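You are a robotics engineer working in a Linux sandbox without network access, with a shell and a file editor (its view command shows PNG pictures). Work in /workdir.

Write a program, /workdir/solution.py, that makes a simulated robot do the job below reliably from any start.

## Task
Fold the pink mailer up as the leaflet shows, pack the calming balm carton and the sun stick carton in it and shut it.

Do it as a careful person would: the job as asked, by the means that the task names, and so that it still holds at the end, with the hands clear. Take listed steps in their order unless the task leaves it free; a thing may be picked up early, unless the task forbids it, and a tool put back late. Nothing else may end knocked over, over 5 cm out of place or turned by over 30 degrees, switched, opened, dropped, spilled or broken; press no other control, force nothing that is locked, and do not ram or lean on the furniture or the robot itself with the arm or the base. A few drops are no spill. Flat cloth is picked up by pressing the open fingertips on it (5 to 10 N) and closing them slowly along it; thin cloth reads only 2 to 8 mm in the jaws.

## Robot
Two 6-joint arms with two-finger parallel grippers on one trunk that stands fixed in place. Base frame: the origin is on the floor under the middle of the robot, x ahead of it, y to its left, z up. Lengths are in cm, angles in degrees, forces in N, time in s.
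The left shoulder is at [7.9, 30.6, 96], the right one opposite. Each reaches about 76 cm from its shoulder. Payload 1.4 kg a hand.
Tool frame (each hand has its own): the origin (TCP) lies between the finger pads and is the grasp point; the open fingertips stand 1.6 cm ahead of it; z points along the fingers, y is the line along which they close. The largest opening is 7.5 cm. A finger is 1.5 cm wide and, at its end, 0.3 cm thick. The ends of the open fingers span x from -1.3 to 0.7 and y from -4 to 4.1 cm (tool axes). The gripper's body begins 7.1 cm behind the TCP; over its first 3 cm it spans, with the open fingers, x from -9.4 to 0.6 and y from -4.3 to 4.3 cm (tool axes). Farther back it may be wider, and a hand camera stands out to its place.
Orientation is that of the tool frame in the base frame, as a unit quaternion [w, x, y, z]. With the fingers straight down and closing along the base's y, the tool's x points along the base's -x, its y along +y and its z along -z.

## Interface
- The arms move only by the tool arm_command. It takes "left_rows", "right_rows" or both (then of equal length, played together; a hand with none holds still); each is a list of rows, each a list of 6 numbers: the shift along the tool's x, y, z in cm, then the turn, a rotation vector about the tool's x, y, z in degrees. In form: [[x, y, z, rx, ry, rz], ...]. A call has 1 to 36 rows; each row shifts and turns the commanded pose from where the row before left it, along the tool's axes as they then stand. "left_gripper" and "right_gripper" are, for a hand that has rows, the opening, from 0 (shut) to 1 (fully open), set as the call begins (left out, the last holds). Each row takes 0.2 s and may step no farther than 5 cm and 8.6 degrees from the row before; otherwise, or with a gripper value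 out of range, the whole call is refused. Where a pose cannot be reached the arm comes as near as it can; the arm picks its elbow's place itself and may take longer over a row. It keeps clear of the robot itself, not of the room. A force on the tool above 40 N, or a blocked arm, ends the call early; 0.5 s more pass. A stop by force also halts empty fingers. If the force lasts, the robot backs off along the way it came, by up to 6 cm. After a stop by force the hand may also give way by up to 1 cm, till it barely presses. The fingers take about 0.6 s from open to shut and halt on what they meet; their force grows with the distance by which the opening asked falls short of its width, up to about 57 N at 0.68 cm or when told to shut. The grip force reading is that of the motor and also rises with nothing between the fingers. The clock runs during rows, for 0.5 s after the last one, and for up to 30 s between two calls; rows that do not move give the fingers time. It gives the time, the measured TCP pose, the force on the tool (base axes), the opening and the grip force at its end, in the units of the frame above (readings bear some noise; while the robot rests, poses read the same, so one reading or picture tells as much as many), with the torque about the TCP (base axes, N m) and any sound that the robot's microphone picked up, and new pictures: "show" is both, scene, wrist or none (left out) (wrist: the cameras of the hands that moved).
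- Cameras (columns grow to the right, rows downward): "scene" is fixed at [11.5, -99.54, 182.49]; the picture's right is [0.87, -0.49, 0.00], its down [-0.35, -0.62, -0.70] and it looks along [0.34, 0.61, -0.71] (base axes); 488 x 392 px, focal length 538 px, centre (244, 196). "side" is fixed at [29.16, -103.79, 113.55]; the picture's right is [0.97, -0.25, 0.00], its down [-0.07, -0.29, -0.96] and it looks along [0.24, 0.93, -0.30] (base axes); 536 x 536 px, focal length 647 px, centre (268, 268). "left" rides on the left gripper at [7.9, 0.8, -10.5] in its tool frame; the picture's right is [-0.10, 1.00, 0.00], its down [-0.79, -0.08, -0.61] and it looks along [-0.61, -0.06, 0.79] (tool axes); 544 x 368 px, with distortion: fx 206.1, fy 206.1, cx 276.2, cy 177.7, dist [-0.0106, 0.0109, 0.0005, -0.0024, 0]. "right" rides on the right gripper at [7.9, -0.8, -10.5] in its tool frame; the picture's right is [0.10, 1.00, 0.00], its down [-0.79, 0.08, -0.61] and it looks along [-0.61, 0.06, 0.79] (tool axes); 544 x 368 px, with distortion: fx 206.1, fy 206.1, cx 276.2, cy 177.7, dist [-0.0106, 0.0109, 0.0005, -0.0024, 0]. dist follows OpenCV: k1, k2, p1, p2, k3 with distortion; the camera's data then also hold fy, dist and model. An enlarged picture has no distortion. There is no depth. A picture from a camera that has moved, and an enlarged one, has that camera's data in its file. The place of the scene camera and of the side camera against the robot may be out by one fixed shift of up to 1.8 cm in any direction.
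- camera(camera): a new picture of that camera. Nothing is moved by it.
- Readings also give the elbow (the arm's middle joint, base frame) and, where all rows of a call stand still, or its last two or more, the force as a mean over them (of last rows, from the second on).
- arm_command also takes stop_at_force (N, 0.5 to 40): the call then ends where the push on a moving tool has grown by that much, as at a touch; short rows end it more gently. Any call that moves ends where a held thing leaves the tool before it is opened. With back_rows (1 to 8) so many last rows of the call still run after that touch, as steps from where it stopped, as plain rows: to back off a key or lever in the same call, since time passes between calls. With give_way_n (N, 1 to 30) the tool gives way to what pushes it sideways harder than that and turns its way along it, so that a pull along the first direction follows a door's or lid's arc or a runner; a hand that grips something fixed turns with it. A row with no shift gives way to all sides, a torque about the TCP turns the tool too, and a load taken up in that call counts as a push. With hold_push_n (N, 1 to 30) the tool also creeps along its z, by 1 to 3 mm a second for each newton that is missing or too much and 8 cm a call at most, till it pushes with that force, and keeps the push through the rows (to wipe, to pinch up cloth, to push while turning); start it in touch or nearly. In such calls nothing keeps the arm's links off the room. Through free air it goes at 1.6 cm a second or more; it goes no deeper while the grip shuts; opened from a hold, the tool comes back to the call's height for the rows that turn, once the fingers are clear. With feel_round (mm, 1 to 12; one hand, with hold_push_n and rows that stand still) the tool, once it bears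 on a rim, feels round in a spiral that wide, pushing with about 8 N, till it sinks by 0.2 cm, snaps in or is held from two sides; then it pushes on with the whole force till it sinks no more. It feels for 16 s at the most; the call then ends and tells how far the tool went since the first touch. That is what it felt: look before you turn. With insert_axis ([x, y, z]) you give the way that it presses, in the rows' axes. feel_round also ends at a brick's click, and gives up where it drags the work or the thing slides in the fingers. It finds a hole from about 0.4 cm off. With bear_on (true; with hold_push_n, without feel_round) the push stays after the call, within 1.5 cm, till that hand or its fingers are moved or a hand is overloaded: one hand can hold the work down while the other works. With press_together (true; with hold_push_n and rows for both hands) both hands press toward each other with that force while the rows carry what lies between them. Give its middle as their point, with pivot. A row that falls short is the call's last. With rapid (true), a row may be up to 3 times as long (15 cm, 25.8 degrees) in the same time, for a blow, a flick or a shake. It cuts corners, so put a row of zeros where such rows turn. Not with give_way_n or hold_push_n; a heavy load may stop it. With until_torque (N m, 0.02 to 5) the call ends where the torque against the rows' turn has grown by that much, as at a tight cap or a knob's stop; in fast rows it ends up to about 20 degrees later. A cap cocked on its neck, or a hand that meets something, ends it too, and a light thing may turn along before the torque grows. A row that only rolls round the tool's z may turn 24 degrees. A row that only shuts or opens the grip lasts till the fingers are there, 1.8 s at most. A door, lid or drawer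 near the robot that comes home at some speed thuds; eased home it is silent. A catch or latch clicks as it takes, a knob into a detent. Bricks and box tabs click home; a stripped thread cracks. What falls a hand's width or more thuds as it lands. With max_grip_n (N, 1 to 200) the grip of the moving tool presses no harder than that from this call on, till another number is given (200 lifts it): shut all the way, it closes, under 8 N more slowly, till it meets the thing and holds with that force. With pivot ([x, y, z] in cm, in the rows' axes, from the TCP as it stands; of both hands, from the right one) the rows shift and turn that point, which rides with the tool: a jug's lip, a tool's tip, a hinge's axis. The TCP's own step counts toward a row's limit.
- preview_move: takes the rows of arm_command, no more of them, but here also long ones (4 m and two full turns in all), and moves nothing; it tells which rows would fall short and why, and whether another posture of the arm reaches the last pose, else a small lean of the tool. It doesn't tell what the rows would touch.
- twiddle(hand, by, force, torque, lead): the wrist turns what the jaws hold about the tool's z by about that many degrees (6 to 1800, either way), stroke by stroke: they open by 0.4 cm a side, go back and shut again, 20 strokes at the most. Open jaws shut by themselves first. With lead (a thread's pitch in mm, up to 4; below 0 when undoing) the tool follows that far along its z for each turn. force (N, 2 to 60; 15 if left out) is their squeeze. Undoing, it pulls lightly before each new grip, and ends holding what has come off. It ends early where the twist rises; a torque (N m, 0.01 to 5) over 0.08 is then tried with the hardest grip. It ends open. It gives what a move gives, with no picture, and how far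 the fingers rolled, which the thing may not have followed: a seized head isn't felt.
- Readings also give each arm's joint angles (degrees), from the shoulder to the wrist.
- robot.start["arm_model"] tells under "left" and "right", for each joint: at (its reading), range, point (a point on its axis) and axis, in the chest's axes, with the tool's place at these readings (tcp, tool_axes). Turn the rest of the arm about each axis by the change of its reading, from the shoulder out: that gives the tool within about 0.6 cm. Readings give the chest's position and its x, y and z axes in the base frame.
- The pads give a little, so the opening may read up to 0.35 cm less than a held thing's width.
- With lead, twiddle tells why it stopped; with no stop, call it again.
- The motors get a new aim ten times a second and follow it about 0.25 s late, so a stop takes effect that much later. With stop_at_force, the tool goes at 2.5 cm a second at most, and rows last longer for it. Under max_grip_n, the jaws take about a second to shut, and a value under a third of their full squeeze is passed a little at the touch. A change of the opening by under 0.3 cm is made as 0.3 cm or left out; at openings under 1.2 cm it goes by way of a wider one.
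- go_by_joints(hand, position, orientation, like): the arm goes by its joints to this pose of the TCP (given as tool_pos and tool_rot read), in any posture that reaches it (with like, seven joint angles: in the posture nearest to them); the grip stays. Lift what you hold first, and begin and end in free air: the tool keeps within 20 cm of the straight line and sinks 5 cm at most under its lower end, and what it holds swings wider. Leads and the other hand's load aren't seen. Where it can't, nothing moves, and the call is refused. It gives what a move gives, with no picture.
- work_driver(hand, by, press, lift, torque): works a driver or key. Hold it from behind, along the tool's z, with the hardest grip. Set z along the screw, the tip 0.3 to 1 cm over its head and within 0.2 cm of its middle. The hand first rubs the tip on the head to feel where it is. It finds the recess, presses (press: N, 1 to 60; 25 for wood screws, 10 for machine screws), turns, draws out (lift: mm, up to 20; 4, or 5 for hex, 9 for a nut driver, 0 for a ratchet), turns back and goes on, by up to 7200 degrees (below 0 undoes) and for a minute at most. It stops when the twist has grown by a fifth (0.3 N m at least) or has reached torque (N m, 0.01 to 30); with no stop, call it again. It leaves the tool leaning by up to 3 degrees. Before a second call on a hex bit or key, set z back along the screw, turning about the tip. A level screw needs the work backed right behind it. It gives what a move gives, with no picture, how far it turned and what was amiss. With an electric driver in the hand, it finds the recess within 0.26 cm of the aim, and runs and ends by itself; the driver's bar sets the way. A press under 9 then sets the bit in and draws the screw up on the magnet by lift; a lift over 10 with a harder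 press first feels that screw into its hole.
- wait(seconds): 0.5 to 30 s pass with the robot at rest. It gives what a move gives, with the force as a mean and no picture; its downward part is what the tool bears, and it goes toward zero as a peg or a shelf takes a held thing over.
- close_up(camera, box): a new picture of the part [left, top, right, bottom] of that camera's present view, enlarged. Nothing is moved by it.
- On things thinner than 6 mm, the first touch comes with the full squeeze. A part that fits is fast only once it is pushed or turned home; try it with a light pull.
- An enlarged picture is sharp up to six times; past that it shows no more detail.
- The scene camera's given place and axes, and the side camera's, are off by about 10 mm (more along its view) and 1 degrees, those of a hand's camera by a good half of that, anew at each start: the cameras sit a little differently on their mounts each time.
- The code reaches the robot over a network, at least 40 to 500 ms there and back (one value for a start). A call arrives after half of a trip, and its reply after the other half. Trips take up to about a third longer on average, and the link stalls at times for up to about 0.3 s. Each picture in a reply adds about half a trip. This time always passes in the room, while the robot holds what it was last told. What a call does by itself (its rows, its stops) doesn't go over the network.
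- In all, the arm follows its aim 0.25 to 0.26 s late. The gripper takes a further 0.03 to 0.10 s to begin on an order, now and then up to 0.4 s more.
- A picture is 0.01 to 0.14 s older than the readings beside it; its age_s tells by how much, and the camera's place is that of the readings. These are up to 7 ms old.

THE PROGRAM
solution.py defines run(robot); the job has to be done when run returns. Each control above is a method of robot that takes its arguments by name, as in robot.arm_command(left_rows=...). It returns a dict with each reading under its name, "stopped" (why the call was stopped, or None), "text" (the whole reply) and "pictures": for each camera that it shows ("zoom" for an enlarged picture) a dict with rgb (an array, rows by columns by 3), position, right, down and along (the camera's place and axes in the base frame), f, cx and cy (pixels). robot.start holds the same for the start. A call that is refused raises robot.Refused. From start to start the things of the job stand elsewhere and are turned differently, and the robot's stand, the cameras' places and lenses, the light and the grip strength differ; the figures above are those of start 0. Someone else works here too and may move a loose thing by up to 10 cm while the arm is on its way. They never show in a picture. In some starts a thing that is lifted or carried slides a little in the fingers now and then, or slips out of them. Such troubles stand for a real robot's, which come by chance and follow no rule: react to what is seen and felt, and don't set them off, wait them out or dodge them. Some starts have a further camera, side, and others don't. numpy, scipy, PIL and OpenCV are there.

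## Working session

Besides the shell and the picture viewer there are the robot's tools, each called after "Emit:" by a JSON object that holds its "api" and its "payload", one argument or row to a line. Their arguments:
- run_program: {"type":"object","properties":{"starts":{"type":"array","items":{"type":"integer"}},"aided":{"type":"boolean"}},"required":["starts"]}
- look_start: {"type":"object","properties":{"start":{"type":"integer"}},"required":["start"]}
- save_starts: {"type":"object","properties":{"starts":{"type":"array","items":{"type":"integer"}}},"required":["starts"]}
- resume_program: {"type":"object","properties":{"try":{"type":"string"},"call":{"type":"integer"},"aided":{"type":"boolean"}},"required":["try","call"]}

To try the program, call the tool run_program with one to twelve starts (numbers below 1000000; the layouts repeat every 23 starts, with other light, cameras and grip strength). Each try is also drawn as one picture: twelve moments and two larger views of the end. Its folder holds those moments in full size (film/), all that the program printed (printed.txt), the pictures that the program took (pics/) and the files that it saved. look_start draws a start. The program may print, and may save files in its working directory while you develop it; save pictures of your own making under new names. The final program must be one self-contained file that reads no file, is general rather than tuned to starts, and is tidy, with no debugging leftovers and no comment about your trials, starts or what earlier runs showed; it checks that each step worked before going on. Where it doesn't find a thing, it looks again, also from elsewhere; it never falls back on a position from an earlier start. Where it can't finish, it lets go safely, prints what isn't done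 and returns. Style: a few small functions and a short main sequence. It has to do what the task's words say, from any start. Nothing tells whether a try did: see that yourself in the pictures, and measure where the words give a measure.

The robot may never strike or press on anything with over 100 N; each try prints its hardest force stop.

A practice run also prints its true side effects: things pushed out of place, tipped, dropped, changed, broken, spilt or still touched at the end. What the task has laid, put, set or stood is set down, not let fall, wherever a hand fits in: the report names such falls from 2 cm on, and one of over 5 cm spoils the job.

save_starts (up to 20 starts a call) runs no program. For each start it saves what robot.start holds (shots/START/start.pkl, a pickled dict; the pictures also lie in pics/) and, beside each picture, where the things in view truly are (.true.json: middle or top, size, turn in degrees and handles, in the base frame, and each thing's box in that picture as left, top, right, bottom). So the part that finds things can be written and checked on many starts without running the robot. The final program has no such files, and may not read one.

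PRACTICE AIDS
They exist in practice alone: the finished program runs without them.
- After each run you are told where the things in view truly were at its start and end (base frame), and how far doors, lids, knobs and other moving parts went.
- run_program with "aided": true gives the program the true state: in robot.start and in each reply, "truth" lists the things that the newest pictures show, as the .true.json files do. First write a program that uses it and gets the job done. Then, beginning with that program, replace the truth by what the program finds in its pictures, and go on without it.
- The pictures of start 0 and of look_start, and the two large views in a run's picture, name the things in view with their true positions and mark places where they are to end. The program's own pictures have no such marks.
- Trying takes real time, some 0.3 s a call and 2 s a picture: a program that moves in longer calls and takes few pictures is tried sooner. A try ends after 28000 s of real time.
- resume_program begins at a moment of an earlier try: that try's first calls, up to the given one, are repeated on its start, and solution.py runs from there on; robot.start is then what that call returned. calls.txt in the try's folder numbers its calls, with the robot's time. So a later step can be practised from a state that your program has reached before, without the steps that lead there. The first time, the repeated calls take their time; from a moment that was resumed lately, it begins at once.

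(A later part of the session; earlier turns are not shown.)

```bash
cd /workdir && cat dev/head.py dev/arm.py
```

```text
import contextlib
import itertools
import re

import cv2
import numpy as np
from numpy.linalg import norm
from scipy.optimize import least_squares
from scipy.spatial.transform import Rotation

A = np.array
TABLE = 74.
UP = A([0, 0, 1.])


def sin(a):
    return np.sin(np.radians(a))


def cos(a):
    return np.cos(np.radians(a))


def rv(vector):
    """Rotation matrix of a rotation vector in degrees."""
    return Rotation.from_rotvec(np.radians(vector)).as_matrix()


def vr(matrix):
    return np.degrees(Rotation.from_matrix(matrix).as_rotvec())


def Rz(a):
    return rv([0, 0, a])


def heading(axes):
    return np.degrees(np.arctan2(axes[1, 0], axes[0, 0]))


def angle_about(axis, a, b):
    return np.degrees(np.arctan2(np.cross(a, b) @ axis, a @ b))


def wrap(a, period=360):
    return (a + period / 2) % period - period / 2


class Trouble(Exception):
    """A step that did not work."""




# ---------------------------------------------------------------- the hands
TIP = A([.05, 0, 1.85])                                 # end of the shut fingers, tool axes
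CAMERA = A([10.3, 0, -11.4])                            # outer edge of the hand's camera, tool axes
OPEN = 7.5
DOWN = A([[0, -1, 0], [-1, 0, 0], [0, 0, -1.]])         # fingers down, camera toward the robot
STIFFNESS = (75, 75, 75, 10, 10, 10)                    # N m / rad, from the shoulder to the wrist
ROOM = Mailer([0, 0, TABLE], Rz(-90))                   # x to the robot's right, y ahead


class Cell:
    """The robot, its last readings and what is known of the mailer."""

    def __init__(self, robot):
        self.robot, self.reading, self.mailer, self.clicks = robot, robot.start, None, 0
        self.hands = self.left, self.right = Hand(self, 'left'), Hand(self, 'right')

    def frame(self):
        """The mailer's axes, turned by quarters till y points away from the robot."""
        quarters = round(wrap(-90 - heading(self.mailer.axes)) / 90)
        return Mailer(self.mailer.origin, self.mailer.axes @ Rz(90 * quarters))

    def bend(self, angles):
        self.mailer = self.mailer.bent(angles)

    def move(self, ways, grip=None, step=3., turn=7., misses=25, **options):
        """Takes hands through equally long lists of poses; poses just out of reach are passed by."""
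        ways = fill_in(ways, step, turn)
        if grip is not None:
            options.update({hand.name + '_gripper': grip / OPEN for hand in ways})
        while any(ways.values()):
            rows = {hand.name + '_rows': hand.rows(way[:36]) for hand, way in ways.items()}
            self.reading = self.robot.arm_command(**rows, **options)
            self.clicks += ''.join(re.findall('heard.*', self.reading['text'])).count('click')
            short = (re.search(r'out of reach.*?row (\d+)', self.reading['text'])
                     or re.search(r'row (\d+).*held thing left', self.reading['stopped'] or ''))
            if short or self.reading['stopped']:
                for hand in ways:
                    hand.aim = hand.read()
                misses -= 1
                if not short or not misses:
                    raise Trouble(self.reading['stopped'] or 'a pose is out of reach')
            ways = {hand: way[int(short[1]) if short else 36:] for hand, way in ways.items()}
            ways = fill_in(ways, step, turn)


def fill_in(ways, step, turn):
    """The same ways in steps no longer than these, the hands keeping time with each other."""
    filled, last = {hand: [] for hand in ways}, [hand.aim for hand in ways]
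    for goals in zip(*ways.values()):
        legs = [(q - p, vr(R.T @ S)) for (p, R), (q, S) in zip(last, goals)]
        count = int(max(max(norm(shift) / step, norm(twist) / turn) for shift, twist in legs)) + 1
        for hand, (p, R), (shift, twist) in zip(ways, last, legs):
            filled[hand] += [(p + t * shift, R @ rv(t * twist)) for t in np.arange(1, count + 1) / count]
        last = goals
    return filled


class Hand:
    """Places are given for the right hand; the left hand mirrors them."""

    def __init__(self, cell, name):
        self.cell, self.name, self.side = cell, name, 1 if name == 'right' else -1
        self.aim = self.read()
        self.mount, self.skew, self.lift = np.zeros(3), np.eye(3), 0.     # errors of camera and readings
        self.verticals = []                                               # as read and as seen, tool axes

    @property
    def other(self):
        return self.cell.left if self.side > 0 else self.cell.right

    def read(self):
        w, *xyz = self.cell.reading[self.name + '_tool_rot']
        return A(self.cell.reading[self.name + '_tool_pos'], float), Rotation.from_quat([*xyz, w]).as_matrix()

    def width(self):
        return self.cell.reading[self.name + '_grip_width']

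    def force(self):
        return A(self.cell.reading[self.name + '_ft_force'])

    def true(self):
        """The tool's pose, corrected by what the camera has shown."""
        p, R = self.read()
        return p + R @ TIP + self.lift * UP - R @ self.skew @ TIP, R @ self.skew

    def where(self, point=TIP):
        (p, R), frame = self.true(), self.cell.frame()
        return (p + R @ (A(point) * [1, self.side, 1]) - frame.origin) @ frame.axes * [self.side, 1, 1]

    def joints(self, p, R):
        """A point on each joint's axis and its direction, with the tool at this pose."""
        hub = A([6, -30 * self.side, 96.])
        wrist = p - R @ [4.4, 0, 16.6]
        out = (wrist - hub) * [1, 1, 0] / norm((wrist - hub)[:2])
        across = np.cross(UP, out)
        link = R[:, 2] - across * (across @ R[:, 2])
        link /= norm(link)
        shoulder, forearm_end = hub + 2 * out, wrist - 7.4 * link
        span = forearm_end - shoulder
        bend = np.arccos(np.clip((span @ span + 26.4 ** 2 - 25.2 ** 2) / (2 * 26.4 * norm(span)), -1, 1))
        elbow = shoulder + 26.4 * rv(-np.degrees(bend) * across) @ span / norm(span)
        return [(hub, UP), (shoulder, across), (elbow, across), (forearm_end, across),
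                (wrist, np.cross(across, link)), (wrist, R[:, 2])]

    def slack(self, p, R):
        """How far a pose lies within the arm's reach, its joints' ranges and the room before the robot."""
        _, (shoulder, across), (elbow, _), (forearm_end, _), (wrist, bend_axis), _ = self.joints(p, R)
        flex = angle_about(across, forearm_end - elbow, wrist - forearm_end) - 13.76
        roll, camera = angle_about(R[:, 2], bend_axis, R[:, 0]), p + R @ CAMERA
        return min(51.6 - norm(forearm_end - shoulder), (88 - abs(flex)) / 4, (118 - abs(roll)) / 4,
                   max(camera[0] - 22, camera[2] - 92))

    def pose(self, x, y, z, lean=0, pitch=0, spin=0, point=TIP, push=(0, 0, 0), frame=None):
        """The aim that puts a point of the fingers at this place, pushing there with this force.
        The hand leans to its own side by lean and toward the robot by pitch."""
        frame = frame or self.cell.frame()
        axes, point = frame.axes * [self.side, 1, 1], A(point) * [1, self.side, 1]
        R = axes @ rv([pitch, 0, 0]) @ rv([0, lean, 0]) @ Rz(spin) @ DOWN * [1, self.side, 1]
        tip = frame.origin + axes @ [x, y, z] - self.lift * UP + R @ (TIP - point)
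        R = R @ self.skew.T
        shift, twist = np.zeros(3), np.zeros(3)
        for (on, axis), k in zip(self.joints(tip - R @ TIP, R), STIFFNESS):
            give = axis @ np.cross(tip + R @ (point - TIP) - on, axes @ push) / 100 / k
            shift, twist = shift + give * np.cross(axis, tip - on), twist + give * axis
        R = rv(np.degrees(twist)) @ R
        return tip + shift - R @ TIP, R

    def above(self, height):
        p, R = self.read()
        return p + height * UP, R

    def rows(self, way):
        starts, self.aim = [self.aim, *way], way[-1]
        return [[float(v) for v in (*R.T @ (q - p), *vr(R.T @ S))] for (p, R), (q, S) in zip(starts, way)]

    def move(self, *way, **options):
        self.cell.move({self: way}, **options)

    def press(self, pose, force):
        """Pushes down till this force is felt; pose gives the aim for a push."""
        push = felt = 0
        for _ in range(8):
            push += np.clip((force - felt) / 1.8, -6, 6)
            self.move(pose((0, 0, -push)), step=.7)
            felt = self.force()[2]
            if abs(felt - force) < 3:
                break
        if VERB[0] or abs(felt - force) > 3: print('   press', round(push), round(felt))  #D
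        return push

    def trace(self, way, limit, tries=2):
        """Goes through places (arguments of pose, and a grip), making up for what the soft arm lags.
        Ends where the push grows beyond the limit, and tells how many places it has passed."""
        lead = np.zeros(3)
        for passed, (at, facing, point, push, grip) in enumerate(way):
            for _ in range(tries):
                self.move(self.pose(*(at + lead), *facing, point, push), step=1.5, grip=grip)
                if norm(self.force()) > limit:
                    return passed
                lag = at - self.where(point) + .08 * A(push)
                lead += .7 * lag
                lead *= 3.5 / max(norm(lead), 3.5)
                if norm(lag) < .5:
                    break
            traced(self, passed, way, lead)  #D
        return len(way)

    def view(self):
        """A picture from the hand's camera, with the camera where it truly is."""
        view = View(self.cell.robot.camera(camera=self.name)['pictures'][self.name])
        (p, R), (q, S) = self.read(), self.true()
        view.eye = q + S @ R.T @ (view.eye + self.mount @ view.axes - p)
        view.axes = view.axes @ R @ S.T
        return view

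    def mount_error(self):
        """The camera's true place on the hand follows from where it sees the open fingertips."""
        view, (p, R), half = self.view(), self.true(), self.width() / 2 + .15
        tips = p + A([[.65, -half, 1.6], [.65, half, 1.6]]) @ R.T
        pixels = fingertips(view, view.project(tips))
        return np.zeros(3) if pixels is None else view.axes @ (eye_from_tips(view, tips, pixels) - view.eye)

    def adopt(self, seen):
        """Takes the mailer as seen; any tilt or height of it is an error of this hand's readings."""
        (p, R), read = self.true(), self.read()[1]
        self.verticals.append((read.T @ UP, R.T @ seen.axes[:, 2]))
        pairs = A([*zip(np.eye(3), np.eye(3)), *self.verticals[-40:]])
        weights = [.02] * 3 + [1] * (len(pairs) - 4) + [300]
        self.skew = Rotation.align_vectors(pairs[:, 0], pairs[:, 1], weights)[0].as_matrix()
        tip, level = p + R @ TIP, read @ self.skew @ R.T
        origin = tip + level @ (seen.origin - tip)
        self.lift += TABLE - origin[2]
        self.cell.mailer = Mailer([*origin[:2], TABLE], Rz(heading(level @ seen.axes)), seen.angles)

    def look(self, *free, view=None):
        """Sees where the mailer lies now, and how these creases stand."""
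        view = view or self.view()
        seen, found = fit(view, self.cell.mailer, free, doubt=(1., 2.))
        if found < .6:
            elsewhere = search(view, self.cell.mailer, 12, np.arange(-24, 25, 8))
            seen, found = elsewhere if elsewhere[1] > max(found + .1, .6) else (seen, found)
        looked(self, view, seen, found)  #D
        if found < .4:
            raise Trouble('the mailer is not to be seen')
        self.adopt(seen)

    def gauge(self, ranges):
        """The angles of creases, each of which may be anywhere in its range."""
        view = self.view()
        seen = fit(view, self.cell.mailer, doubt=(1., 2.))[0]
        for name, (low, high) in 2 * list(ranges.items()):
            seen = max((seen.bent({name: a}) for a in np.arange(low, high + 1, 3.)), key=lambda m: agreement(view, m))
        self.cell.bend(seen.angles)
        self.look(*ranges, view=view)
        gauged(self, ranges)  #D
        return self.cell.mailer.angles

    def choose(self, *shapes):
        """Which of these sets of angles the mailer has."""
        view = self.view()
        scores = [agreement(view, fit(view, self.cell.mailer.bent(shape), doubt=(1., 2.))[0]) for shape in shapes]
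        print('   choose', A(scores))  #D
        self.cell.bend(shapes[np.argmax(scores)])
        self.look(view=view)
        return shapes[np.argmax(scores)]
```

```bash
cd /workdir && sed -n 1,350p dev/steps.py
```

```text
# ---------------------------------------------------------------- finding things
STATIONS = ((27, 31), (40, 36), (15, 34))               # places to look from, in the room


def go_home(hands, station=STATIONS[0]):
    hands[0].cell.move({hand: [hand.above(3 * (hand.read()[0][2] < TABLE + 17)), hand.pose(*station, 19, frame=ROOM)]
                        for hand in hands}, grip=OPEN)


def calibrate(cell):
    errors = []
    for station in STATIONS[::-1]:
        go_home(cell.hands, station)
        errors.append([hand.mount_error() for hand in cell.hands])
    for hand, error in zip(cell.hands, np.median(errors, 0)):
        hand.mount = error
    print(A(errors).reshape(3, 6))  #D


def find_mailer(cell):
    anywhere = Mailer([45, 0, TABLE], np.eye(3), cell.mailer.angles if cell.mailer else ())
    for station in STATIONS:
        go_home(cell.hands, station)
        (seen, found), hand = max(((search(hand.view(), anywhere, 22, np.arange(0, 360, 8)), hand)
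                                   for hand in cell.hands), key=lambda pair: pair[0][1])
        if found > .6:
            hand.adopt(seen)
            return hand.other.look()
    raise Trouble('the mailer is not to be seen')


def spot_carton(hand, name):
    """Roughly where a carton lies."""
    cell = hand.cell
    for station in STATIONS:
        go_home(cell.hands, station)
        for look in (hand.view, hand.other.view, lambda: View(cell.robot.camera(camera='scene')['pictures']['scene'])):
            carton, miss = find_carton(look(), name)
            if miss < 2 and 15 < carton.origin[0] < 85 and abs(carton.origin[1]) < 65:
                return carton
    raise Trouble(f'the {name} carton is not to be seen')


# ---------------------------------------------------------------- handling the cartons
GRASP = .7                                              # height of the fingertips when they hold a carton


def best_grasp(hand, carton, pitches, leans):
    """Frame, lean and pitch of the least slanted grasp across the carton that the arm reaches well."""
    def cost(grasp):
        frame, lean, pitch = grasp
        slack = min(hand.slack(*hand.pose(0, 0, z, lean, pitch, frame=frame)) for z in (GRASP, 7))
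        return abs(pitch - pitches[0]) / 40 + abs(lean) / 8 + 3 * max(2 - slack, 0)
    frames = [Mailer(carton.origin, carton.axes @ Rz(a)) for a in (0, 180)]
    return min(itertools.product(frames, leans, pitches), key=cost)


def pick_up(hand, name, pitches, leans=(0,)):
    """Takes a carton by its long sides, looking again till it has lain still; gives the pitch of the hand."""
    carton = spot_carton(hand, name)
    for height in (11, 6, 6, 6, 6):
        frame, lean, pitch = best_grasp(hand, carton, pitches, leans)
        hand.move(hand.pose(0, -height * sin(pitch), height, lean, pitch, frame=frame))
        view = hand.view()
        last, (carton, miss) = carton, find_carton(view, name)
        saw_carton(hand, name, view, carton, miss, lean, pitch)  #D
        if miss > 2:
            raise Trouble(f'the {name} carton is not where it was')
        turned = abs(wrap(heading(carton.axes) - heading(last.axes), 180))
        if height < 7 and miss < .4 and norm(carton.origin - last.origin) < 1.5 and turned < 8:
            break
    frame = Mailer(carton.origin, frame.axes @ Rz(wrap(heading(carton.axes) - heading(frame.axes), 180)))
    at = [hand.pose(0, -.4 * sin(pitch), z, lean, pitch, frame=frame) for z in (3.5, GRASP)]
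    hand.move(*at, step=1.5, stop_at_force=14)
    hand.move(at[1], grip=0, max_grip_n=8)
    hand.move(at[0], step=1.5)
    check_held(hand, name)
    return pitch


def check_held(hand, name):
    if abs(hand.width() - CARTONS[name][0]) > .6:
        raise Trouble(f'the {name} carton is not in the hand')


def park(hand, name):
    """Lays a carton aside, lengthwise to the robot, so that the blank has room."""
    pitch = pick_up(hand, name, (0, 10, 20, 30, 40, -10, -20, -30), (0, 8, -8, 16, -16))

    def at(ahead, z):
        return hand.pose(47, ahead, z, 0, pitch, frame=ROOM)
    ahead = max((44, 46, 42, 39, 36), key=lambda ahead: min(3, *(hand.slack(*at(ahead, z)) for z in (0, 8))))
    hand.move(at(ahead, 3), step=2)
    hand.move(at(ahead, GRASP + .1), step=1)
    check_held(hand, name)
    hand.move(hand.aim, hand.aim, grip=OPEN, max_grip_n=200)
    hand.move(hand.above(3))
    go_home([hand])


# ---------------------------------------------------------------- placing the blank
def stroke(cell, shift, turn):
    """Shifts and turns the flat blank with a fingertip of each hand on it."""
    middle = cell.mailer.origin + cell.mailer.axes @ [0, 3, 0]
    more = 1.08 + 3 / np.hypot(norm(shift), 10.5 * np.radians(turn))     # the soft arms lag by 3 cm

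    def at(hand, pitch, t, z, press=0):
        frame = Mailer(middle + t * more * shift, Rz(-90 + (t - .5) * more * turn))
        return hand.pose(10.5, 0, z, 22, pitch, push=(0, 0, -press), frame=frame)
    pitches = {hand: max((0, 8, -8, 16, -16, 24, 32, 40), key=lambda pitch: min(
        2, *(hand.slack(*at(hand, pitch, t, z)) for t in (0, 1) for z in (0, 8)))) for hand in cell.hands}

    def go(*places, **options):
        cell.move({hand: [at(hand, pitch, *place) for place in places] for hand, pitch in pitches.items()}, **options)
    go((0, 8), grip=0)
    for hand in cell.hands:
        hand.look()
    if norm(cell.mailer.origin + cell.mailer.axes @ [0, 3, 0] - middle) > 2.5:
        return
    go((0, 1), (0, .4, 7), *[(t, .4, 7) for t in (.25, .5, .75, 1)], (1, .8), (1, 8), step=1.5, turn=4)
    cell.mailer = Mailer(middle + shift + Rz(turn) @ (cell.mailer.origin - middle), Rz(turn) @ cell.mailer.axes)
    cell.right.look()


def lay_sideways(cell):
    """Brings the blank before the robot with the lid to one side, clear of the leaflet while it turns."""
    for strokes in range(9):
        mailer = cell.mailer
        middle, turn = mailer.origin + mailer.axes @ [0, 3, 0], wrap(-heading(mailer.axes), 180)
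        shift = A([40, 0, TABLE]) - Rz(turn) @ mailer.axes @ [0, 2, 0] - middle
        if max(norm(shift) / 1.5, abs(turn) / 3) < 1 + strokes / 12:
            return
        stroke(cell, shift * 11 / max(norm(shift), 11), np.clip(turn, -33, 33) * (middle[0] < 48))
    raise Trouble('the blank does not come along')


# ---------------------------------------------------------------- front and back wall
# The blank lies sideways here, so each hand has one of the two walls on its own side.
def front_and_lid_hands(cell):
    return cell.hands if cell.mailer.axes[1, 1] < 0 else cell.hands[::-1]


def pin(hand, x, y, lean, force):
    """Presses the blank onto the table with shut fingers."""
    z = .3 + .3 * sin(lean)
    hand.move(hand.pose(x, y, z + 7, lean), grip=0)
    hand.look()
    hand.move(hand.pose(x, y, z + 2, lean), hand.pose(x, y, z + .2, lean), step=1.5)
    hand.press(lambda push: hand.pose(x, y, z, lean, push=push), force)


def peel(hand, name, crease, edge, y):
    """Raises a flat flap a little: the pad of one open finger presses on its edge and draws it up."""
    finger = (.05, -3.75, 1.85)

    def at(x, z, push=(0, 0, 0)):
        return hand.pose(x, y, z, 9, point=finger, push=push)
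    for push in (12, 12, 13, 13, 14, 14):
        if hand.cell.mailer.angles[name] > 14:
            return
        hand.move(at(edge + 1, 7), at(edge + .8, 3), grip=OPEN)
        hand.look()
        hand.move(at(edge + .8, .5), at(edge + .8, -.1, (0, 0, -3)), at(edge, -.1, (-2, 0, -3)),
                  at(edge, -.1, (-push - 1, 0, -2)), step=.6)
        lead = 1.5
        for a in range(0, 51, 10):
            z = (edge - crease) * sin(a)
            hand.move(at(crease + (edge - crease) * cos(a), z + lead, (-push * cos(a), 0, -push * sin(a))), step=1)
            x, _, height = hand.where(finger)
            if VERB[0] > 2: peek(hand, 'peel%d' % a, finger, 'lead %.1f' % lead)  #D
            if np.hypot(x - crease, height) < edge - crease - 1.6:
                break
            lead = np.clip(lead + .7 * (z - height), 0, 5)
        hand.move(at(edge, z + 1.5), step=2)
        hand.cell.bend({name: a / 2})
        see_flap(hand, name, edge)
    raise Trouble(f'the {name} flap does not come up')


def see_flap(hand, name, edge):
    """The angle of a flap, seen slantwise from outside."""
    hand.move(hand.pose(edge + 6, -1, 10, 30), grip=0)
    return hand.gauge({name: (0, 105)})[name]


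def slide_under(hand, edge, y):
    hand.move(hand.pose(edge + 2, y, 1.5, 55))
    hand.move(hand.pose(edge + 1, y, .5, 55), hand.pose(edge - 1.2, y, .6, 55, push=(-1.5, 0, 0)), step=1.2)


def behind(angle, radius, gap):
    """The place just behind a flap that stands at this angle, from its crease."""
    return A([radius * cos(angle) + gap * sin(angle), 0, HALF + radius * sin(angle) - gap * cos(angle)])


def overbend(hand, angles, radius, limit, seconds):
    """Lays a wall over, far past upright, for it springs back by half."""
    def place(angle):
        push = np.interp(angle, (20, 90, 135, 150), (1, 3.5, 5, 12))
        return ([5.65, -2.5, 0] + behind(angle, radius, .3), (np.interp(angle, (90, 150), (55, 38)), 8, 0),
                TIP, (-push * sin(angle), 0, push * cos(angle)), 0)
    passed = hand.trace([place(angle) for angle in angles], limit, tries=3)
    hand.cell.robot.wait(seconds=seconds)
    peek(hand, 'over', TIP, passed)  #D
    back = [place(angle) for angle in range(angles[max(passed - 1, 0)], 55, -10)]
    hand.move(*[hand.pose(*at, *facing) for at, facing, *_ in back], hand.pose(17, -2.5, 5, 55, 8), step=1.2)


def crease_front(cell):
    hand, helper = front_and_lid_hands(cell)
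    pin(helper, 2.5, -2.5, 38, 28)
    peel(hand, 'front', 5.65, 11.85, -2.7)
    slide_under(hand, 11.85, -2.5)
    overbend(hand, (20, 40, 60, 80, 100, 118, 133), 4.7, 14, 1)
    cell.bend({'front': 72})
    angle = see_flap(hand, 'front', 11.85)
    cell.move({helper: [helper.above(1), helper.pose(8, -2, 12, 30)], hand: [hand.aim, hand.pose(17, -1, 13, 45)]})
    if angle < 55:
        raise Trouble('the front wall does not stay up')


def raise_tuck(cell):
    """Bends the tuck flap up, so that a finger gets under it and the lid."""
    helper, hand = front_and_lid_hands(cell)
    cell.move({hand: [hand.pose(31, -1, 10, 9)], helper: [helper.pose(-8, -1, 13, 42)]})
    pin(helper, -16.3, -1, 42, 28)
    peel(hand, 'tuck', 22.91, 28.55, -1)
    helper.move(helper.above(1), helper.pose(-14, -1, 12, 42), helper.pose(1, 1.5, 13, 22))


def crease_back(cell):
    helper, hand = front_and_lid_hands(cell)
    pin(helper, 1.8, 1.5, 22, 22)
    slide_under(hand, 28.55, -1)
    hand.move(*[hand.pose(x, -2.5, z, 55, 8) for x, z in ((26, 4), (22, 8), (17, 9.5))],
              *[hand.pose(x, -2.5, z, 55, 8, push=(-2, 0, 1.5)) for x, z in ((12.5, 8), (9, 5))], step=1.5)
    overbend(hand, (68, 84, 100, 112, 123, 133, 143, 150, 156, 160), 5.2, 31, 12)
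    cell.move({helper: [helper.above(1), helper.pose(2.5, 1, 10, 22), helper.pose(16, -7, 16, 15)],
               hand: [hand.aim, hand.pose(24, -4, 6, 50), hand.pose(30, -8, 16, 15)]}, step=2)
    cell.bend({'back': 85, 'lid': -25, 'left back ear': -30, 'right back ear': -30})
    angles = helper.gauge({'back': (0, 105), 'lid': (-50, 20), 'tuck': (-10, 50),
                           'left back ear': (-60, 10), 'right back ear': (-60, 10)})
    allnow(cell)  #D
    if angles['back'] < 75:
        raise Trouble('the back wall does not stay up')


# ---------------------------------------------------------------- holding the box by its front wall
BENCH = A([41., 0, TABLE])                              # where the box stands, its front to the robot
BESIDE = (19, -5, 12, 30, 12)                           # where a hand has a good view of its side
TCP = (0, 0, 0)


def on_front_wall(hand, mailer, x, lean, up=0, out=0, press=0):
    return hand.pose(x, -5.65 - out, 4.3 + up, lean, 0, 90, TCP, (0, 0, -press), mailer)


def grip_wall(hand, way):
    hand.move(*way, step=1.5, grip=OPEN)
    hand.move(*[way[-1]] * 3, grip=0, max_grip_n=200)
    if not .1 < hand.width() < .6:
        print('   width', hand.width())  #D
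        raise Trouble('the wall is not in the hand')


def bring_to_bench(hand, x, lean):
    """Grips the front wall and sets the box on its place, facing the robot."""
    cell = hand.cell
    start = cell.mailer
    out = min(3 / np.tan(np.radians(start.angles['front'])), 2.5)
    grip_wall(hand, [on_front_wall(hand, start, x, lean, up, out) for up in (8, 5, 0)])
    hand.move(on_front_wall(hand, start, x, lean), step=1.5)
    turn = wrap(-90 - heading(start.axes))
    way = [Mailer(start.origin + t * (BENCH - start.origin), Rz(t * turn) @ start.axes, start.angles)
           for t in np.linspace(0, 1, 7)]
    cell.mailer = way[-1]
    hand.move(*[on_front_wall(hand, mailer, x, lean, 1.2) for mailer in way],
              on_front_wall(hand, cell.mailer, x, lean), step=1.5, turn=4)


def let_go(hand):
    """Opens the hand and draws it back along its fingers."""
    p, R = hand.read()
    hand.move((p, R), grip=5)
    hand.move((p - 8 * R[:, 2], R), step=2)
    go_home([hand])


def face_robot(cell):
    hand = front_and_lid_hands(cell)[1]
    go_home([hand.other], STATIONS[1])
    hand.move(hand.pose(22, -8, 26, 10, 20), hand.pose(0, -9, 25, 0, 25),
              on_front_wall(hand, cell.mailer, 0, 30, 9, 1))
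    hand.look('front')
    bring_to_bench(hand, 0, 30)
    let_go(hand)
    hand.look('front', 'back', 'lid')


def hold(hand):
    """Holds the box down by its front wall, from the hand's own side."""
    hand.move(hand.pose(*BESIDE), grip=0)
    hand.gauge({'front': (57, 93), 'lid': (-45, 15)})
    hand.move(hand.pose(14, -6, 14, 36, 5, 75), grip=OPEN)
    bring_to_bench(hand, 3, 47)
    hand.move(on_front_wall(hand, hand.cell.mailer, 3, 47, press=8), step=1)
    hand.cell.bend({'front': 90})
    peek(hand, 'held', TCP)  #D


def right_back_wall(hand):
    """Leaves the front wall to pull the back wall upright by its ear, and takes the front wall again."""
    def on_ear(x, y, z, pitch=0):
        return hand.pose(x, y, z, 42, pitch, -90, TCP)
    mailer = hand.cell.mailer
    way = [on_front_wall(hand, mailer, 5, 49, 0, .5), on_front_wall(hand, mailer, 10, 47, 6, .5),
           hand.pose(19, -3, 14, 40, 5, 45), hand.pose(21, 2, 13, 40, 5, -45), on_ear(17, 8.2, 10)]
    hand.move(hand.above(0), grip=OPEN)
    grip_wall(hand, [*way[1:], on_ear(11.8, 8.2, 4.3), on_ear(11.6, 6.5, 4.3)])
    hand.move(on_ear(11.6, 5.4, 4, 5), step=.5, turn=2)
    hand.move(hand.above(0), grip=OPEN)
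    grip_wall(hand, way[::-1])
    hand.move(on_front_wall(hand, mailer, 5, 49, press=8), step=.5, turn=2)


# ---------------------------------------------------------------- ears and side walls
def outside(name, x, y, angles):
    """The place just outside a panel at this point of the flat blank, and the way into the panel."""
    turn, shift = (part[NAMES.index(name)] for part in Mailer([0, 0, 0], np.eye(3), angles).frames())
    return turn @ [x, y, -.6] + shift, turn[:, 2]


def see_side(hand):
    hand.move(hand.pose(*BESIDE), grip=0)
    return hand.gauge({'back': (45, 100), 'lid': (-50, 20),
                       hand.name + ' back ear': (-60, 110), hand.name + ' front ear': (-30, 110)})


def fold_ear(hand, wall):
    """Swings an ear in and on, nearly against its wall, for it springs back by half."""
    end, angles = 1 if wall == 'back' else -1, hand.cell.mailer.angles

    def at(angle, radius=3.6, push=2., up=0):
        place, into = outside(f'right {wall} ear', 8.48 + radius, 7.65 * end, {**angles, f'right {wall} ear': angle})
        facing = (50, np.interp(angle, (0, 60), (0, 10)), -30) if wall == 'front' else [
            np.interp(angle, (0, 60, 110, 160), k) for k in ((50, 45, 45, 36), (0, 45, 45, 40), (0, -50, -50, -58))]
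        return hand.pose(*place[:2], max(place[2], 1.6) + up, *facing, push=push * into)
    start = np.clip(angles[f'{hand.name} {wall} ear'] - 25, -60, 0)
```

```bash
cd /workdir && sed -n 351,700p dev/steps.py
```

```text
    hand.move(at(start + 15, 7.5, 0, 4), at(start, 6.3 if end > 0 else 4.8, 0), step=2)
    hand.move(*[at(angle) for angle in np.arange(start + 25, 91, 15)], step=1.5)
    peek(hand, 'e90')  #D
    hand.move(*[at(angle) for angle in range(105, 166, 12)], step=1.5)
    peek(hand, 'e160')  #D
    hand.move(*[at(angle, push=0) for angle in range(150, 59, -15)], at(60, 7, 0, 7), step=2)
    hand.cell.bend({f'{hand.name} {wall} ear': 85})


def fold_ears(hand):
    for _ in range(6):
        angles = see_side(hand)
        wall = next((wall for wall in ('back', 'front') if angles[f'{hand.name} {wall} ear'] < 65), None)
        if not wall:
            return
        fold_ear(hand, wall)
    raise Trouble('the ears do not stay in')


def raise_side(hand):
    """Gets a finger under the side flap while the other hand lifts the box, and sets the flap upright."""
    holder, outer = hand.other, hand.name + ' outer'
    if hand.cell.mailer.angles[hand.name + ' inner'] > 30:
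        return hand.move(*[hand.pose(x, -3.8, z, 55, 28, point=(.05, -3.7, 1.85))
                           for x, z in ((24, 6), (18, 2), (12, 3))], step=1.5, grip=7.4)
    hand.move(hand.pose(25, -3.8, 8, 55, 18), hand.pose(24, -3.8, 2, 55, 18), grip=0)
    down = holder.aim
    holder.move(holder.above(3.5), step=1)
    peek(hand, 'lifted')  #D
    hand.move(hand.pose(23.5, -3.8, 1, 55, 18), hand.pose(19.5, -3.8, 1, 55, 18, push=(-1, 0, 0)), step=1.5)
    holder.move(down, step=1)
    peek(hand, 'under')  #D
    hand.trace([([8.83, -1, 0] + behind(a, r, .45), (55, 28, 0), TIP, (-2 * sin(a), 0, 2 * cos(a)), 0)
                for a, r in ((20, 10.5), (45, 9), (70, 8), (90, 7.4))], 16)
    if hand.gauge({outer: (0, 90)})[outer] < 50:
        raise Trouble('the side flap does not come up')


def roll_side(hand):
    """Rolls the inner wall over the ears with one finger, while the other keeps the outer wall upright."""
    def cup(angle, lean, grip):
        at = A([8.83 - .69 * sin(angle / 2) - 4.5 * sin(angle) + .2 * cos(angle), -1,
                6.45 + .69 * cos(angle / 2) + 4.5 * cos(angle) + .2 * sin(angle)])
        return at, (lean, 28, 0), (.05, grip / 2, 1.85), (-2.5 * cos(angle), 0, -2.5 * sin(angle)), grip
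    hand.trace([cup(*k) for k in ((28, 55, 7.4), (44, 52, 7.4), (60, 45, 7), (75, 38, 6.6), (90, 28, 6.2),
                                  (105, 20, 5.8), (120, 14, 5.3), (135, 10, 4.6), (150, 6, 3.7))], 16)


def astride(hand, z, push=(0, 0, 0), rock=0, y=3, pitch=48):
    """The fingers on both sides of the doubled wall, so slanted that the gripper's crossbar can bear on it."""
    mailer = hand.cell.mailer
    wall = Mailer(mailer.origin + mailer.axes @ [8.48 * hand.side, 0, 4], mailer.axes @ rv([0, rock * hand.side, 0]))
    return hand.pose(0, y, z - 4, 0, pitch, point=(0, 0, 1.85), push=push, frame=wall)


def pinch_side(hand):
    """Shuts the fingers on the doubled wall. Rocking outward then draws its tabs off the floor, where they jam."""
    for rock, squeeze in ((0, 12), (-8, 30), (-10, 30), (-12, 40), (-12, 40)):
        hand.move(astride(hand, 2.6, rock=rock), grip=3.2, step=1, max_grip_n=200)
        hand.move(*[hand.aim] * 5, grip=0, max_grip_n=squeeze)
        hand.move(astride(hand, 3.4, rock=-rock / 3), astride(hand, 3.2), step=1, turn=2)
        peek(hand, 'pinched', (0, 0, 1.85), hand.width())  #D
        if hand.width() < 1.25:
            return
    raise Trouble('the side wall does not close up')


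def latch_side(hand):
    """Presses on the doubled wall and rocks it till its tabs click.
    They get home only when the ears lie low, that is, with the front and back wall upright."""
    cell = hand.cell
    first = cell.mailer.angles[hand.other.name + ' top'] < 80
    hand.move(astride(hand, 3.2, y=-1, pitch=28), astride(hand, 3.2), grip=3, step=1)
    for _ in range(3):
        if hand.width() > 1.25 or not first:
            pinch_side(hand)
        if first and not cell.clicks:
            hand.move(astride(hand, 2.4), step=1)
            right_back_wall(hand.other)
            peek(hand, 'changed', (0, 0, 1.85), hand.width())  #D
        hand.move(hand.aim, grip=0, max_grip_n=5)
        push = hand.press(lambda push: astride(hand, 1.3, push), 25)
        for rock in (-8, 7, -12, 7):
            if not cell.clicks:
                hand.move(astride(hand, 1.3, (0, 0, -push), rock), turn=3)
                peek(hand, 'rock%d' % rock, (0, 0, 1.85), (hand.width(), cell.reading[hand.name + '_finger_force']))  #D
        hand.move(astride(hand, 2.2), step=1, turn=3)
        if cell.clicks:
            break
    hand.move(astride(hand, 2.6), grip=3, max_grip_n=200)
    hand.move(astride(hand, 5, y=0, pitch=40), astride(hand, 10, y=-4, pitch=30), hand.pose(12, -6, 18, 0, 28))


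def side_wall(hand, outer, top, inner):
    return {hand.name + ' outer': outer, hand.name + ' top': top, hand.name + ' inner': inner}


def close_side(hand):
    cell = hand.cell
    locked, sprung = side_wall(hand, 90, 85, 95), side_wall(hand, 52, 40, 68)
    hold(hand.other)
    if cell.mailer.angles[hand.name + ' inner'] < 30:
        fold_ears(hand)
    raise_side(hand)
    cell.bend(sprung)
    cell.clicks = 0
    roll_side(hand)
    latch_side(hand)
    let_go(hand.other)
    if not cell.clicks or hand.choose(locked, sprung) is sprung:
        raise Trouble('the side wall is not locked')
    cell.bend({name: 90 for name in ('front', 'back', hand.name + ' front ear', hand.name + ' back ear')})
    go_home([hand])


# ---------------------------------------------------------------- packing
def pack(hand, name):
    """Sets a carton down in the hand's own half of the box."""
    cell = hand.cell
    pitch = pick_up(hand, name, (25, 20, 30, 15))
    place = A([5 - CARTONS[name][0] / 2, 0, 0])

    def at(z, offset=0):
        return hand.pose(*(place - offset + [0, -.4 * sin(pitch), z]), 0, pitch)
    hand.move(at(3, A([-19, 2, 0])), at(9.5, A([-15, 2, 0])), at(9.5), step=2)
    check_held(hand, name)
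    view = hand.view()
    carton, miss = find_carton(view, name, TABLE + hand.where()[2] - GRASP)
    saw_carton(hand, name, view, carton, miss, 0, pitch)  #D
    offset = (carton.origin - cell.mailer.origin) @ cell.mailer.axes * [hand.side, 1, 1] - hand.where()
    print('   in hand', offset, miss, hand.width())  #D
    hand.look('lid', view=view)
    offset = A([0, .6 * (offset[1] - .4 * sin(pitch)), 0]) * (miss < .5)
    hand.move(at(9.5, offset), at(GRASP + .4, offset), step=1, stop_at_force=14)
    peek(hand, 'set')  #D
    check_held(hand, name)
    hand.move(hand.aim, hand.aim, grip=hand.width() + 1.1, max_grip_n=200)
    hand.move(at(11, offset), step=2)
    view = hand.view()
    carton, miss = find_carton(view, name, TABLE + 2 * HALF)
    saw_carton(hand, name, view, carton, miss, 0, pitch)  #D
    go_home([hand])


# ---------------------------------------------------------------- wings, tuck flap and lid
def see_lid(hand):
    """The angles of the lid and the tuck flap, seen from the side."""
    hand.move(hand.pose(20, -1, 17, 40, 10), grip=0)
    angles = hand.gauge({'lid': (-50, 50), 'tuck': (0, 100)})
    return angles['lid'], angles['tuck']


def see_wings(hand):
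    """The angles of the wings, seen from the front."""
    hand.move(hand.pose(16, -8, 22, 0, 25), hand.pose(0, -5, 20, 0, 28), grip=0)
    angles = hand.gauge({'lid': (-50, 30), 'left wing': (-9, 120), 'right wing': (-9, 120)})
    go_home([hand])
    return angles


def crease_tuck(hand):
    """Pinches the tuck flap by its corner and bends it over, leaving it spring enough to hold the lid."""
    def at(lid, tuck, away=0):
        place, into = outside('tuck', 5.7 + .75 * away, 26 + .65 * away, {'back': 90, 'lid': lid, 'tuck': tuck})
        return hand.pose(*(place + .6 * into), 49, np.clip(lid + tuck, 0, 84), -90, TCP)
    hold(hand.other)
    lid, tuck = see_lid(hand)
    hand.move(hand.pose(20, 4, 24, 49, 0, -60), *[at(lid, tuck, away) for away in (7, 3, 0)], grip=OPEN)
    hand.move(hand.aim, grip=0, max_grip_n=20)
    if not .1 < hand.width() < .7:
        raise Trouble('the tuck flap is not in the hand')
    hand.move(*[at(-29, angle) for angle in (*np.linspace(tuck, 113, 8), 113, 100, 85, 70)],
              at(-15, 60), at(0, 55), at(18, 52), at(18, 52), at(0, 55), turn=5)
    hand.move(hand.aim, hand.aim, grip=OPEN, max_grip_n=200)
    hand.move(at(0, 55, 7), hand.pose(20, 0, 22, 49, 10, -60))
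    if see_lid(hand)[1] < 40:
        raise Trouble('the tuck flap does not stay bent')
    go_home([hand])
    let_go(hand.other)


def start_wing(hand):
    """Pinches a wing and turns it about its crease, which leaves the lid where it is."""
    lid, wing = see_lid(hand)[0], hand.cell.mailer.angles[hand.name + ' wing']

    def at(angle, away=0, lid=0):
        mailer = hand.cell.mailer
        crease = mailer.origin + mailer.axes @ [7.72 * hand.side, 5.65 - 7 * sin(lid), 0]
        return hand.pose(3.5 + away, 0, 13.3 + away / 2, 58, 0, 90, TCP,
                         frame=Mailer(crease, mailer.axes @ Rz(-angle * hand.side)))
    hand.move(at(wing, 8, lid), at(wing, 4, lid), at(wing, 0, lid), at(wing), grip=OPEN)
    hand.move(hand.aim, grip=0, max_grip_n=20)
    peek(hand, 'pinched', TCP, hand.width())  #D
    if not .1 < hand.width() < .7:
        raise Trouble('the wing is not in the hand')
    hand.move(*[at(angle) for angle in (*np.linspace(wing, 82, 6), 82, 65, 50)], turn=5)
    hand.move(hand.aim, hand.aim, grip=4, max_grip_n=200)
    hand.move(at(50, 4), at(45, 8))
    hand.cell.bend({hand.name + ' wing': 38})


def fold_wing(hand):
    """Swings a wing in with one open finger and pinches it flat on the lid, for it springs back by half."""
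    def place(x, y, z, push=(0, 0, 0), grip=OPEN):
        y -= 6 * sin(hand.cell.mailer.angles['lid'])
        return A([x, y, z]), (58, 0, -90), (.05, -grip / 2, 1.85), push, grip

    def pose(*at):
        at, facing, point, *_ = place(*at)
        return hand.pose(*at, *facing, point)
    see_lid(hand)
    hand.move(hand.pose(20, 4, 17, 55, 5, -60), pose(17, 5, 13.5), pose(13.5, 4.8, 12), grip=OPEN)
    hand.look('lid', hand.name + ' wing')
    gauged(hand, ('lid', hand.name + ' wing'))  #D
    hand.trace([place(11.4, 3.2, 11.9, (-.5, -1, 0)), place(10.4, 1.7, 11.9, (-1.5, -2, 0)),
                place(9.2, 1.2, 12.1, (-2.5, -1, 0)), place(7.8, 1.3, 12.5, (-2.5, 0, 0)),
                place(6.4, 2.1, 12.8, (-2.5, 1, 0)), place(5.3, 3, 12.8, (-2, 2, 0), 5),
                place(4.6, 4, 12.8, (-1, 1, 0), 3)], 16)
    hand.move(*[hand.aim] * 8, grip=0, max_grip_n=25)
    peek(hand, 'flat', TIP, hand.width())  #D
    hand.cell.bend({hand.name + ' wing': 95 if hand.width() > .5 else 20})
    hand.move(*[pose(x, y, 12.8, (0, 0, 0), 5) for x, y in ((5.3, 3), (6.4, 2.4), (8, 2.2), (10, 2.3), (14, 2.5))],
              pose(18, 2, 15), hand.pose(20, 0, 17, 50, 10, -45), step=1, grip=5, max_grip_n=200)


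def fold_wings(cell):
    for _ in range(5):
        angles = see_wings(cell.right)
        hand = min(cell.hands, key=lambda hand: angles[hand.name + ' wing'])
        if angles[hand.name + ' wing'] > 84:
            return
        hold(hand.other)
        if angles[hand.name + ' wing'] < 28:
            start_wing(hand)
        fold_wing(hand)
        go_home([hand])
        let_go(hand.other)
    raise Trouble('the wings do not stay in')


def see_top(hand):
    """The angle of the lid when it is down, seen from the side."""
    hand.move(hand.pose(12, -2, 14, 30, 8), hand.pose(15, -1, 8, 45, 10), grip=0)
    return hand.gauge({'lid': (42, 90), 'tuck': (42, 90)})['lid']


def steer_tuck(hand):
    """Brings the lid down with one finger on it and one on the tuck flap, which so enters behind the front wall."""
    def cup(lid, tuck, force):
        place, into = outside('tuck', 0, 22.91 + radius, {'back': 90, 'lid': lid, 'tuck': tuck})
        grip = min(2 * radius * cos(tuck / 2) + .5 * sin(tuck / 2) + .3, OPEN)
        return place + .35 * into, (28, max(lid + tuck / 2 - 90, 10), 90), (.05, grip / 2, 1.85), force * into, grip

    def on_lid(lid):
        place, into = outside('lid', 0, 19.5, {'back': 90, 'lid': lid})
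        return place + .35 * into, (28, 5, 90), (.05, -2.75, 1.85), 3 * into, 5.5
    (lid, tuck), radius = see_lid(hand), 4.7
    at, facing, point, *_ = cup(lid, tuck, 0)
    hand.move(hand.pose(15, -2, 22, 35, 12, 60), hand.pose(*(at + 2 * UP), *facing, point), grip=OPEN)
    hand.look('lid', 'tuck')
    for leg in (((lid, tuck, 0), (15, 62, 1), (30, 72, 1.5)), ((39, 83, 2), (45, 95, 2.5))):
        way = [cup(*k) for k in leg]
        hand.trace(way, 16)
        hand.cell.bend({'lid': leg[-1][0], 'tuck': leg[-1][1]})
        hand.look('lid', 'tuck')
        gauged(hand, ('lid', 'tuck'))  #D
        crease = outside('tuck', 0, 22.91, hand.cell.mailer.angles)[0]
        radius = np.clip(norm((hand.where(way[-1][2]) - crease)[1:]), 2.5, 4.4)
    hand.trace([cup(lid, tuck, 3) for lid, tuck in ((49, 109), (53, 118), (58, 120), (63, 119), (68, 116))], 16)
    hand.trace([on_lid(lid) for lid in (76, 86)], 16)
    hand.move(hand.above(2), step=1)
    peek(hand, 'off')  #D


def shut_lid(cell):
    hand, backstop = cell.right, cell.left
    see_lid(backstop)
    way = [backstop.pose(17, 7, 8, 55), *[backstop.pose(x, 7.8, 2.5, 52, -3) for x in (13, 0)]]
    backstop.move(*way, backstop.pose(0, 6.1, 2.5, 52, -6), step=1.5)
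    steer_tuck(hand)
    backstop.move(backstop.pose(0, 9, 2.5, 52, -3), backstop.pose(13, 8.5, 2.5, 52, -3), way[0], step=2)
    go_home([backstop])
    cell.bend({'lid': 90, 'tuck': 90})
    if see_top(hand) > 62:
        hand.move(hand.pose(10, -3.5, 12, 20, 10), hand.pose(0, -3.5, 10, 0, 10))
        hand.press(lambda push: hand.pose(0, -3.5, 6.7, 0, 10, push=push), 8)
        hand.move(hand.above(4), step=1)
    lid = see_top(hand)
    go_home([hand])
    allnow(cell)  #D
    if lid < 82:
        raise Trouble('the lid does not stay shut')


# ---------------------------------------------------------------- the job
def withdraw(cell):
    """Sets down a carton that is still held, lets go and takes the hands away."""
    for hand in cell.hands:
        with contextlib.suppress(Trouble, cell.robot.Refused):
            if 3 < hand.width() < 4.8 and cell.reading[hand.name + '_finger_force'] > 4:
                hand.move(hand.above(GRASP - hand.where()[2]), step=1, stop_at_force=8)
    for hand in sorted(cell.hands, key=lambda hand: hand.force()[2]):
        with contextlib.suppress(Trouble, cell.robot.Refused):
            hand.move(hand.above(0), grip=max(hand.width(), 5.5), max_grip_n=200)
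            hand.move(hand.above(7), step=2)
        with contextlib.suppress(Trouble, cell.robot.Refused):
            go_home([hand])


def attempt(cell, step, *arguments):
    """Does a step, and anew if it goes wrong; tells whether it has worked."""
    if checkpoint(cell, step): return True  #D
    for tries in range(3):
        try:
            if tries:
                with contextlib.suppress(Trouble):
                    find_mailer(cell)
            step(*arguments)
            return True
        except (Trouble, cell.robot.Refused) as trouble:
            print(f'{step.__name__}: {trouble}')
            failed(cell, step, trouble)  #D
            withdraw(cell)
    return False


def run(robot):
    cell = Cell(robot)
    left, right = cell.hands
    job = [('checking the cameras', calibrate, cell),
           ('finding the mailer', find_mailer, cell),
           ('laying the calming balm aside', park, left, 'calming balm'),
           ('laying the sun stick aside', park, right, 'sun stick'),
           ('placing the blank', lay_sideways, cell),
           ('folding the front wall', crease_front, cell),
           ('lifting the lid', raise_tuck, cell),
           ('folding the back wall', crease_back, cell),
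           ('turning the mailer round', face_robot, cell),
           ('folding the right side', close_side, right),
           ('folding the left side', close_side, left),
           ('packing the calming balm', pack, left, 'calming balm'),
           ('packing the sun stick', pack, right, 'sun stick'),
           ('folding the tuck flap', crease_tuck, right),
           ('folding the wings', fold_wings, cell),
           ('shutting the lid', shut_lid, cell)]
    while job and attempt(cell, *job[0][1:]):
        job.pop(0)
    print('Not done: ' + ', '.join(what for what, *_ in job) if job else 'The mailer is packed and shut.')
```

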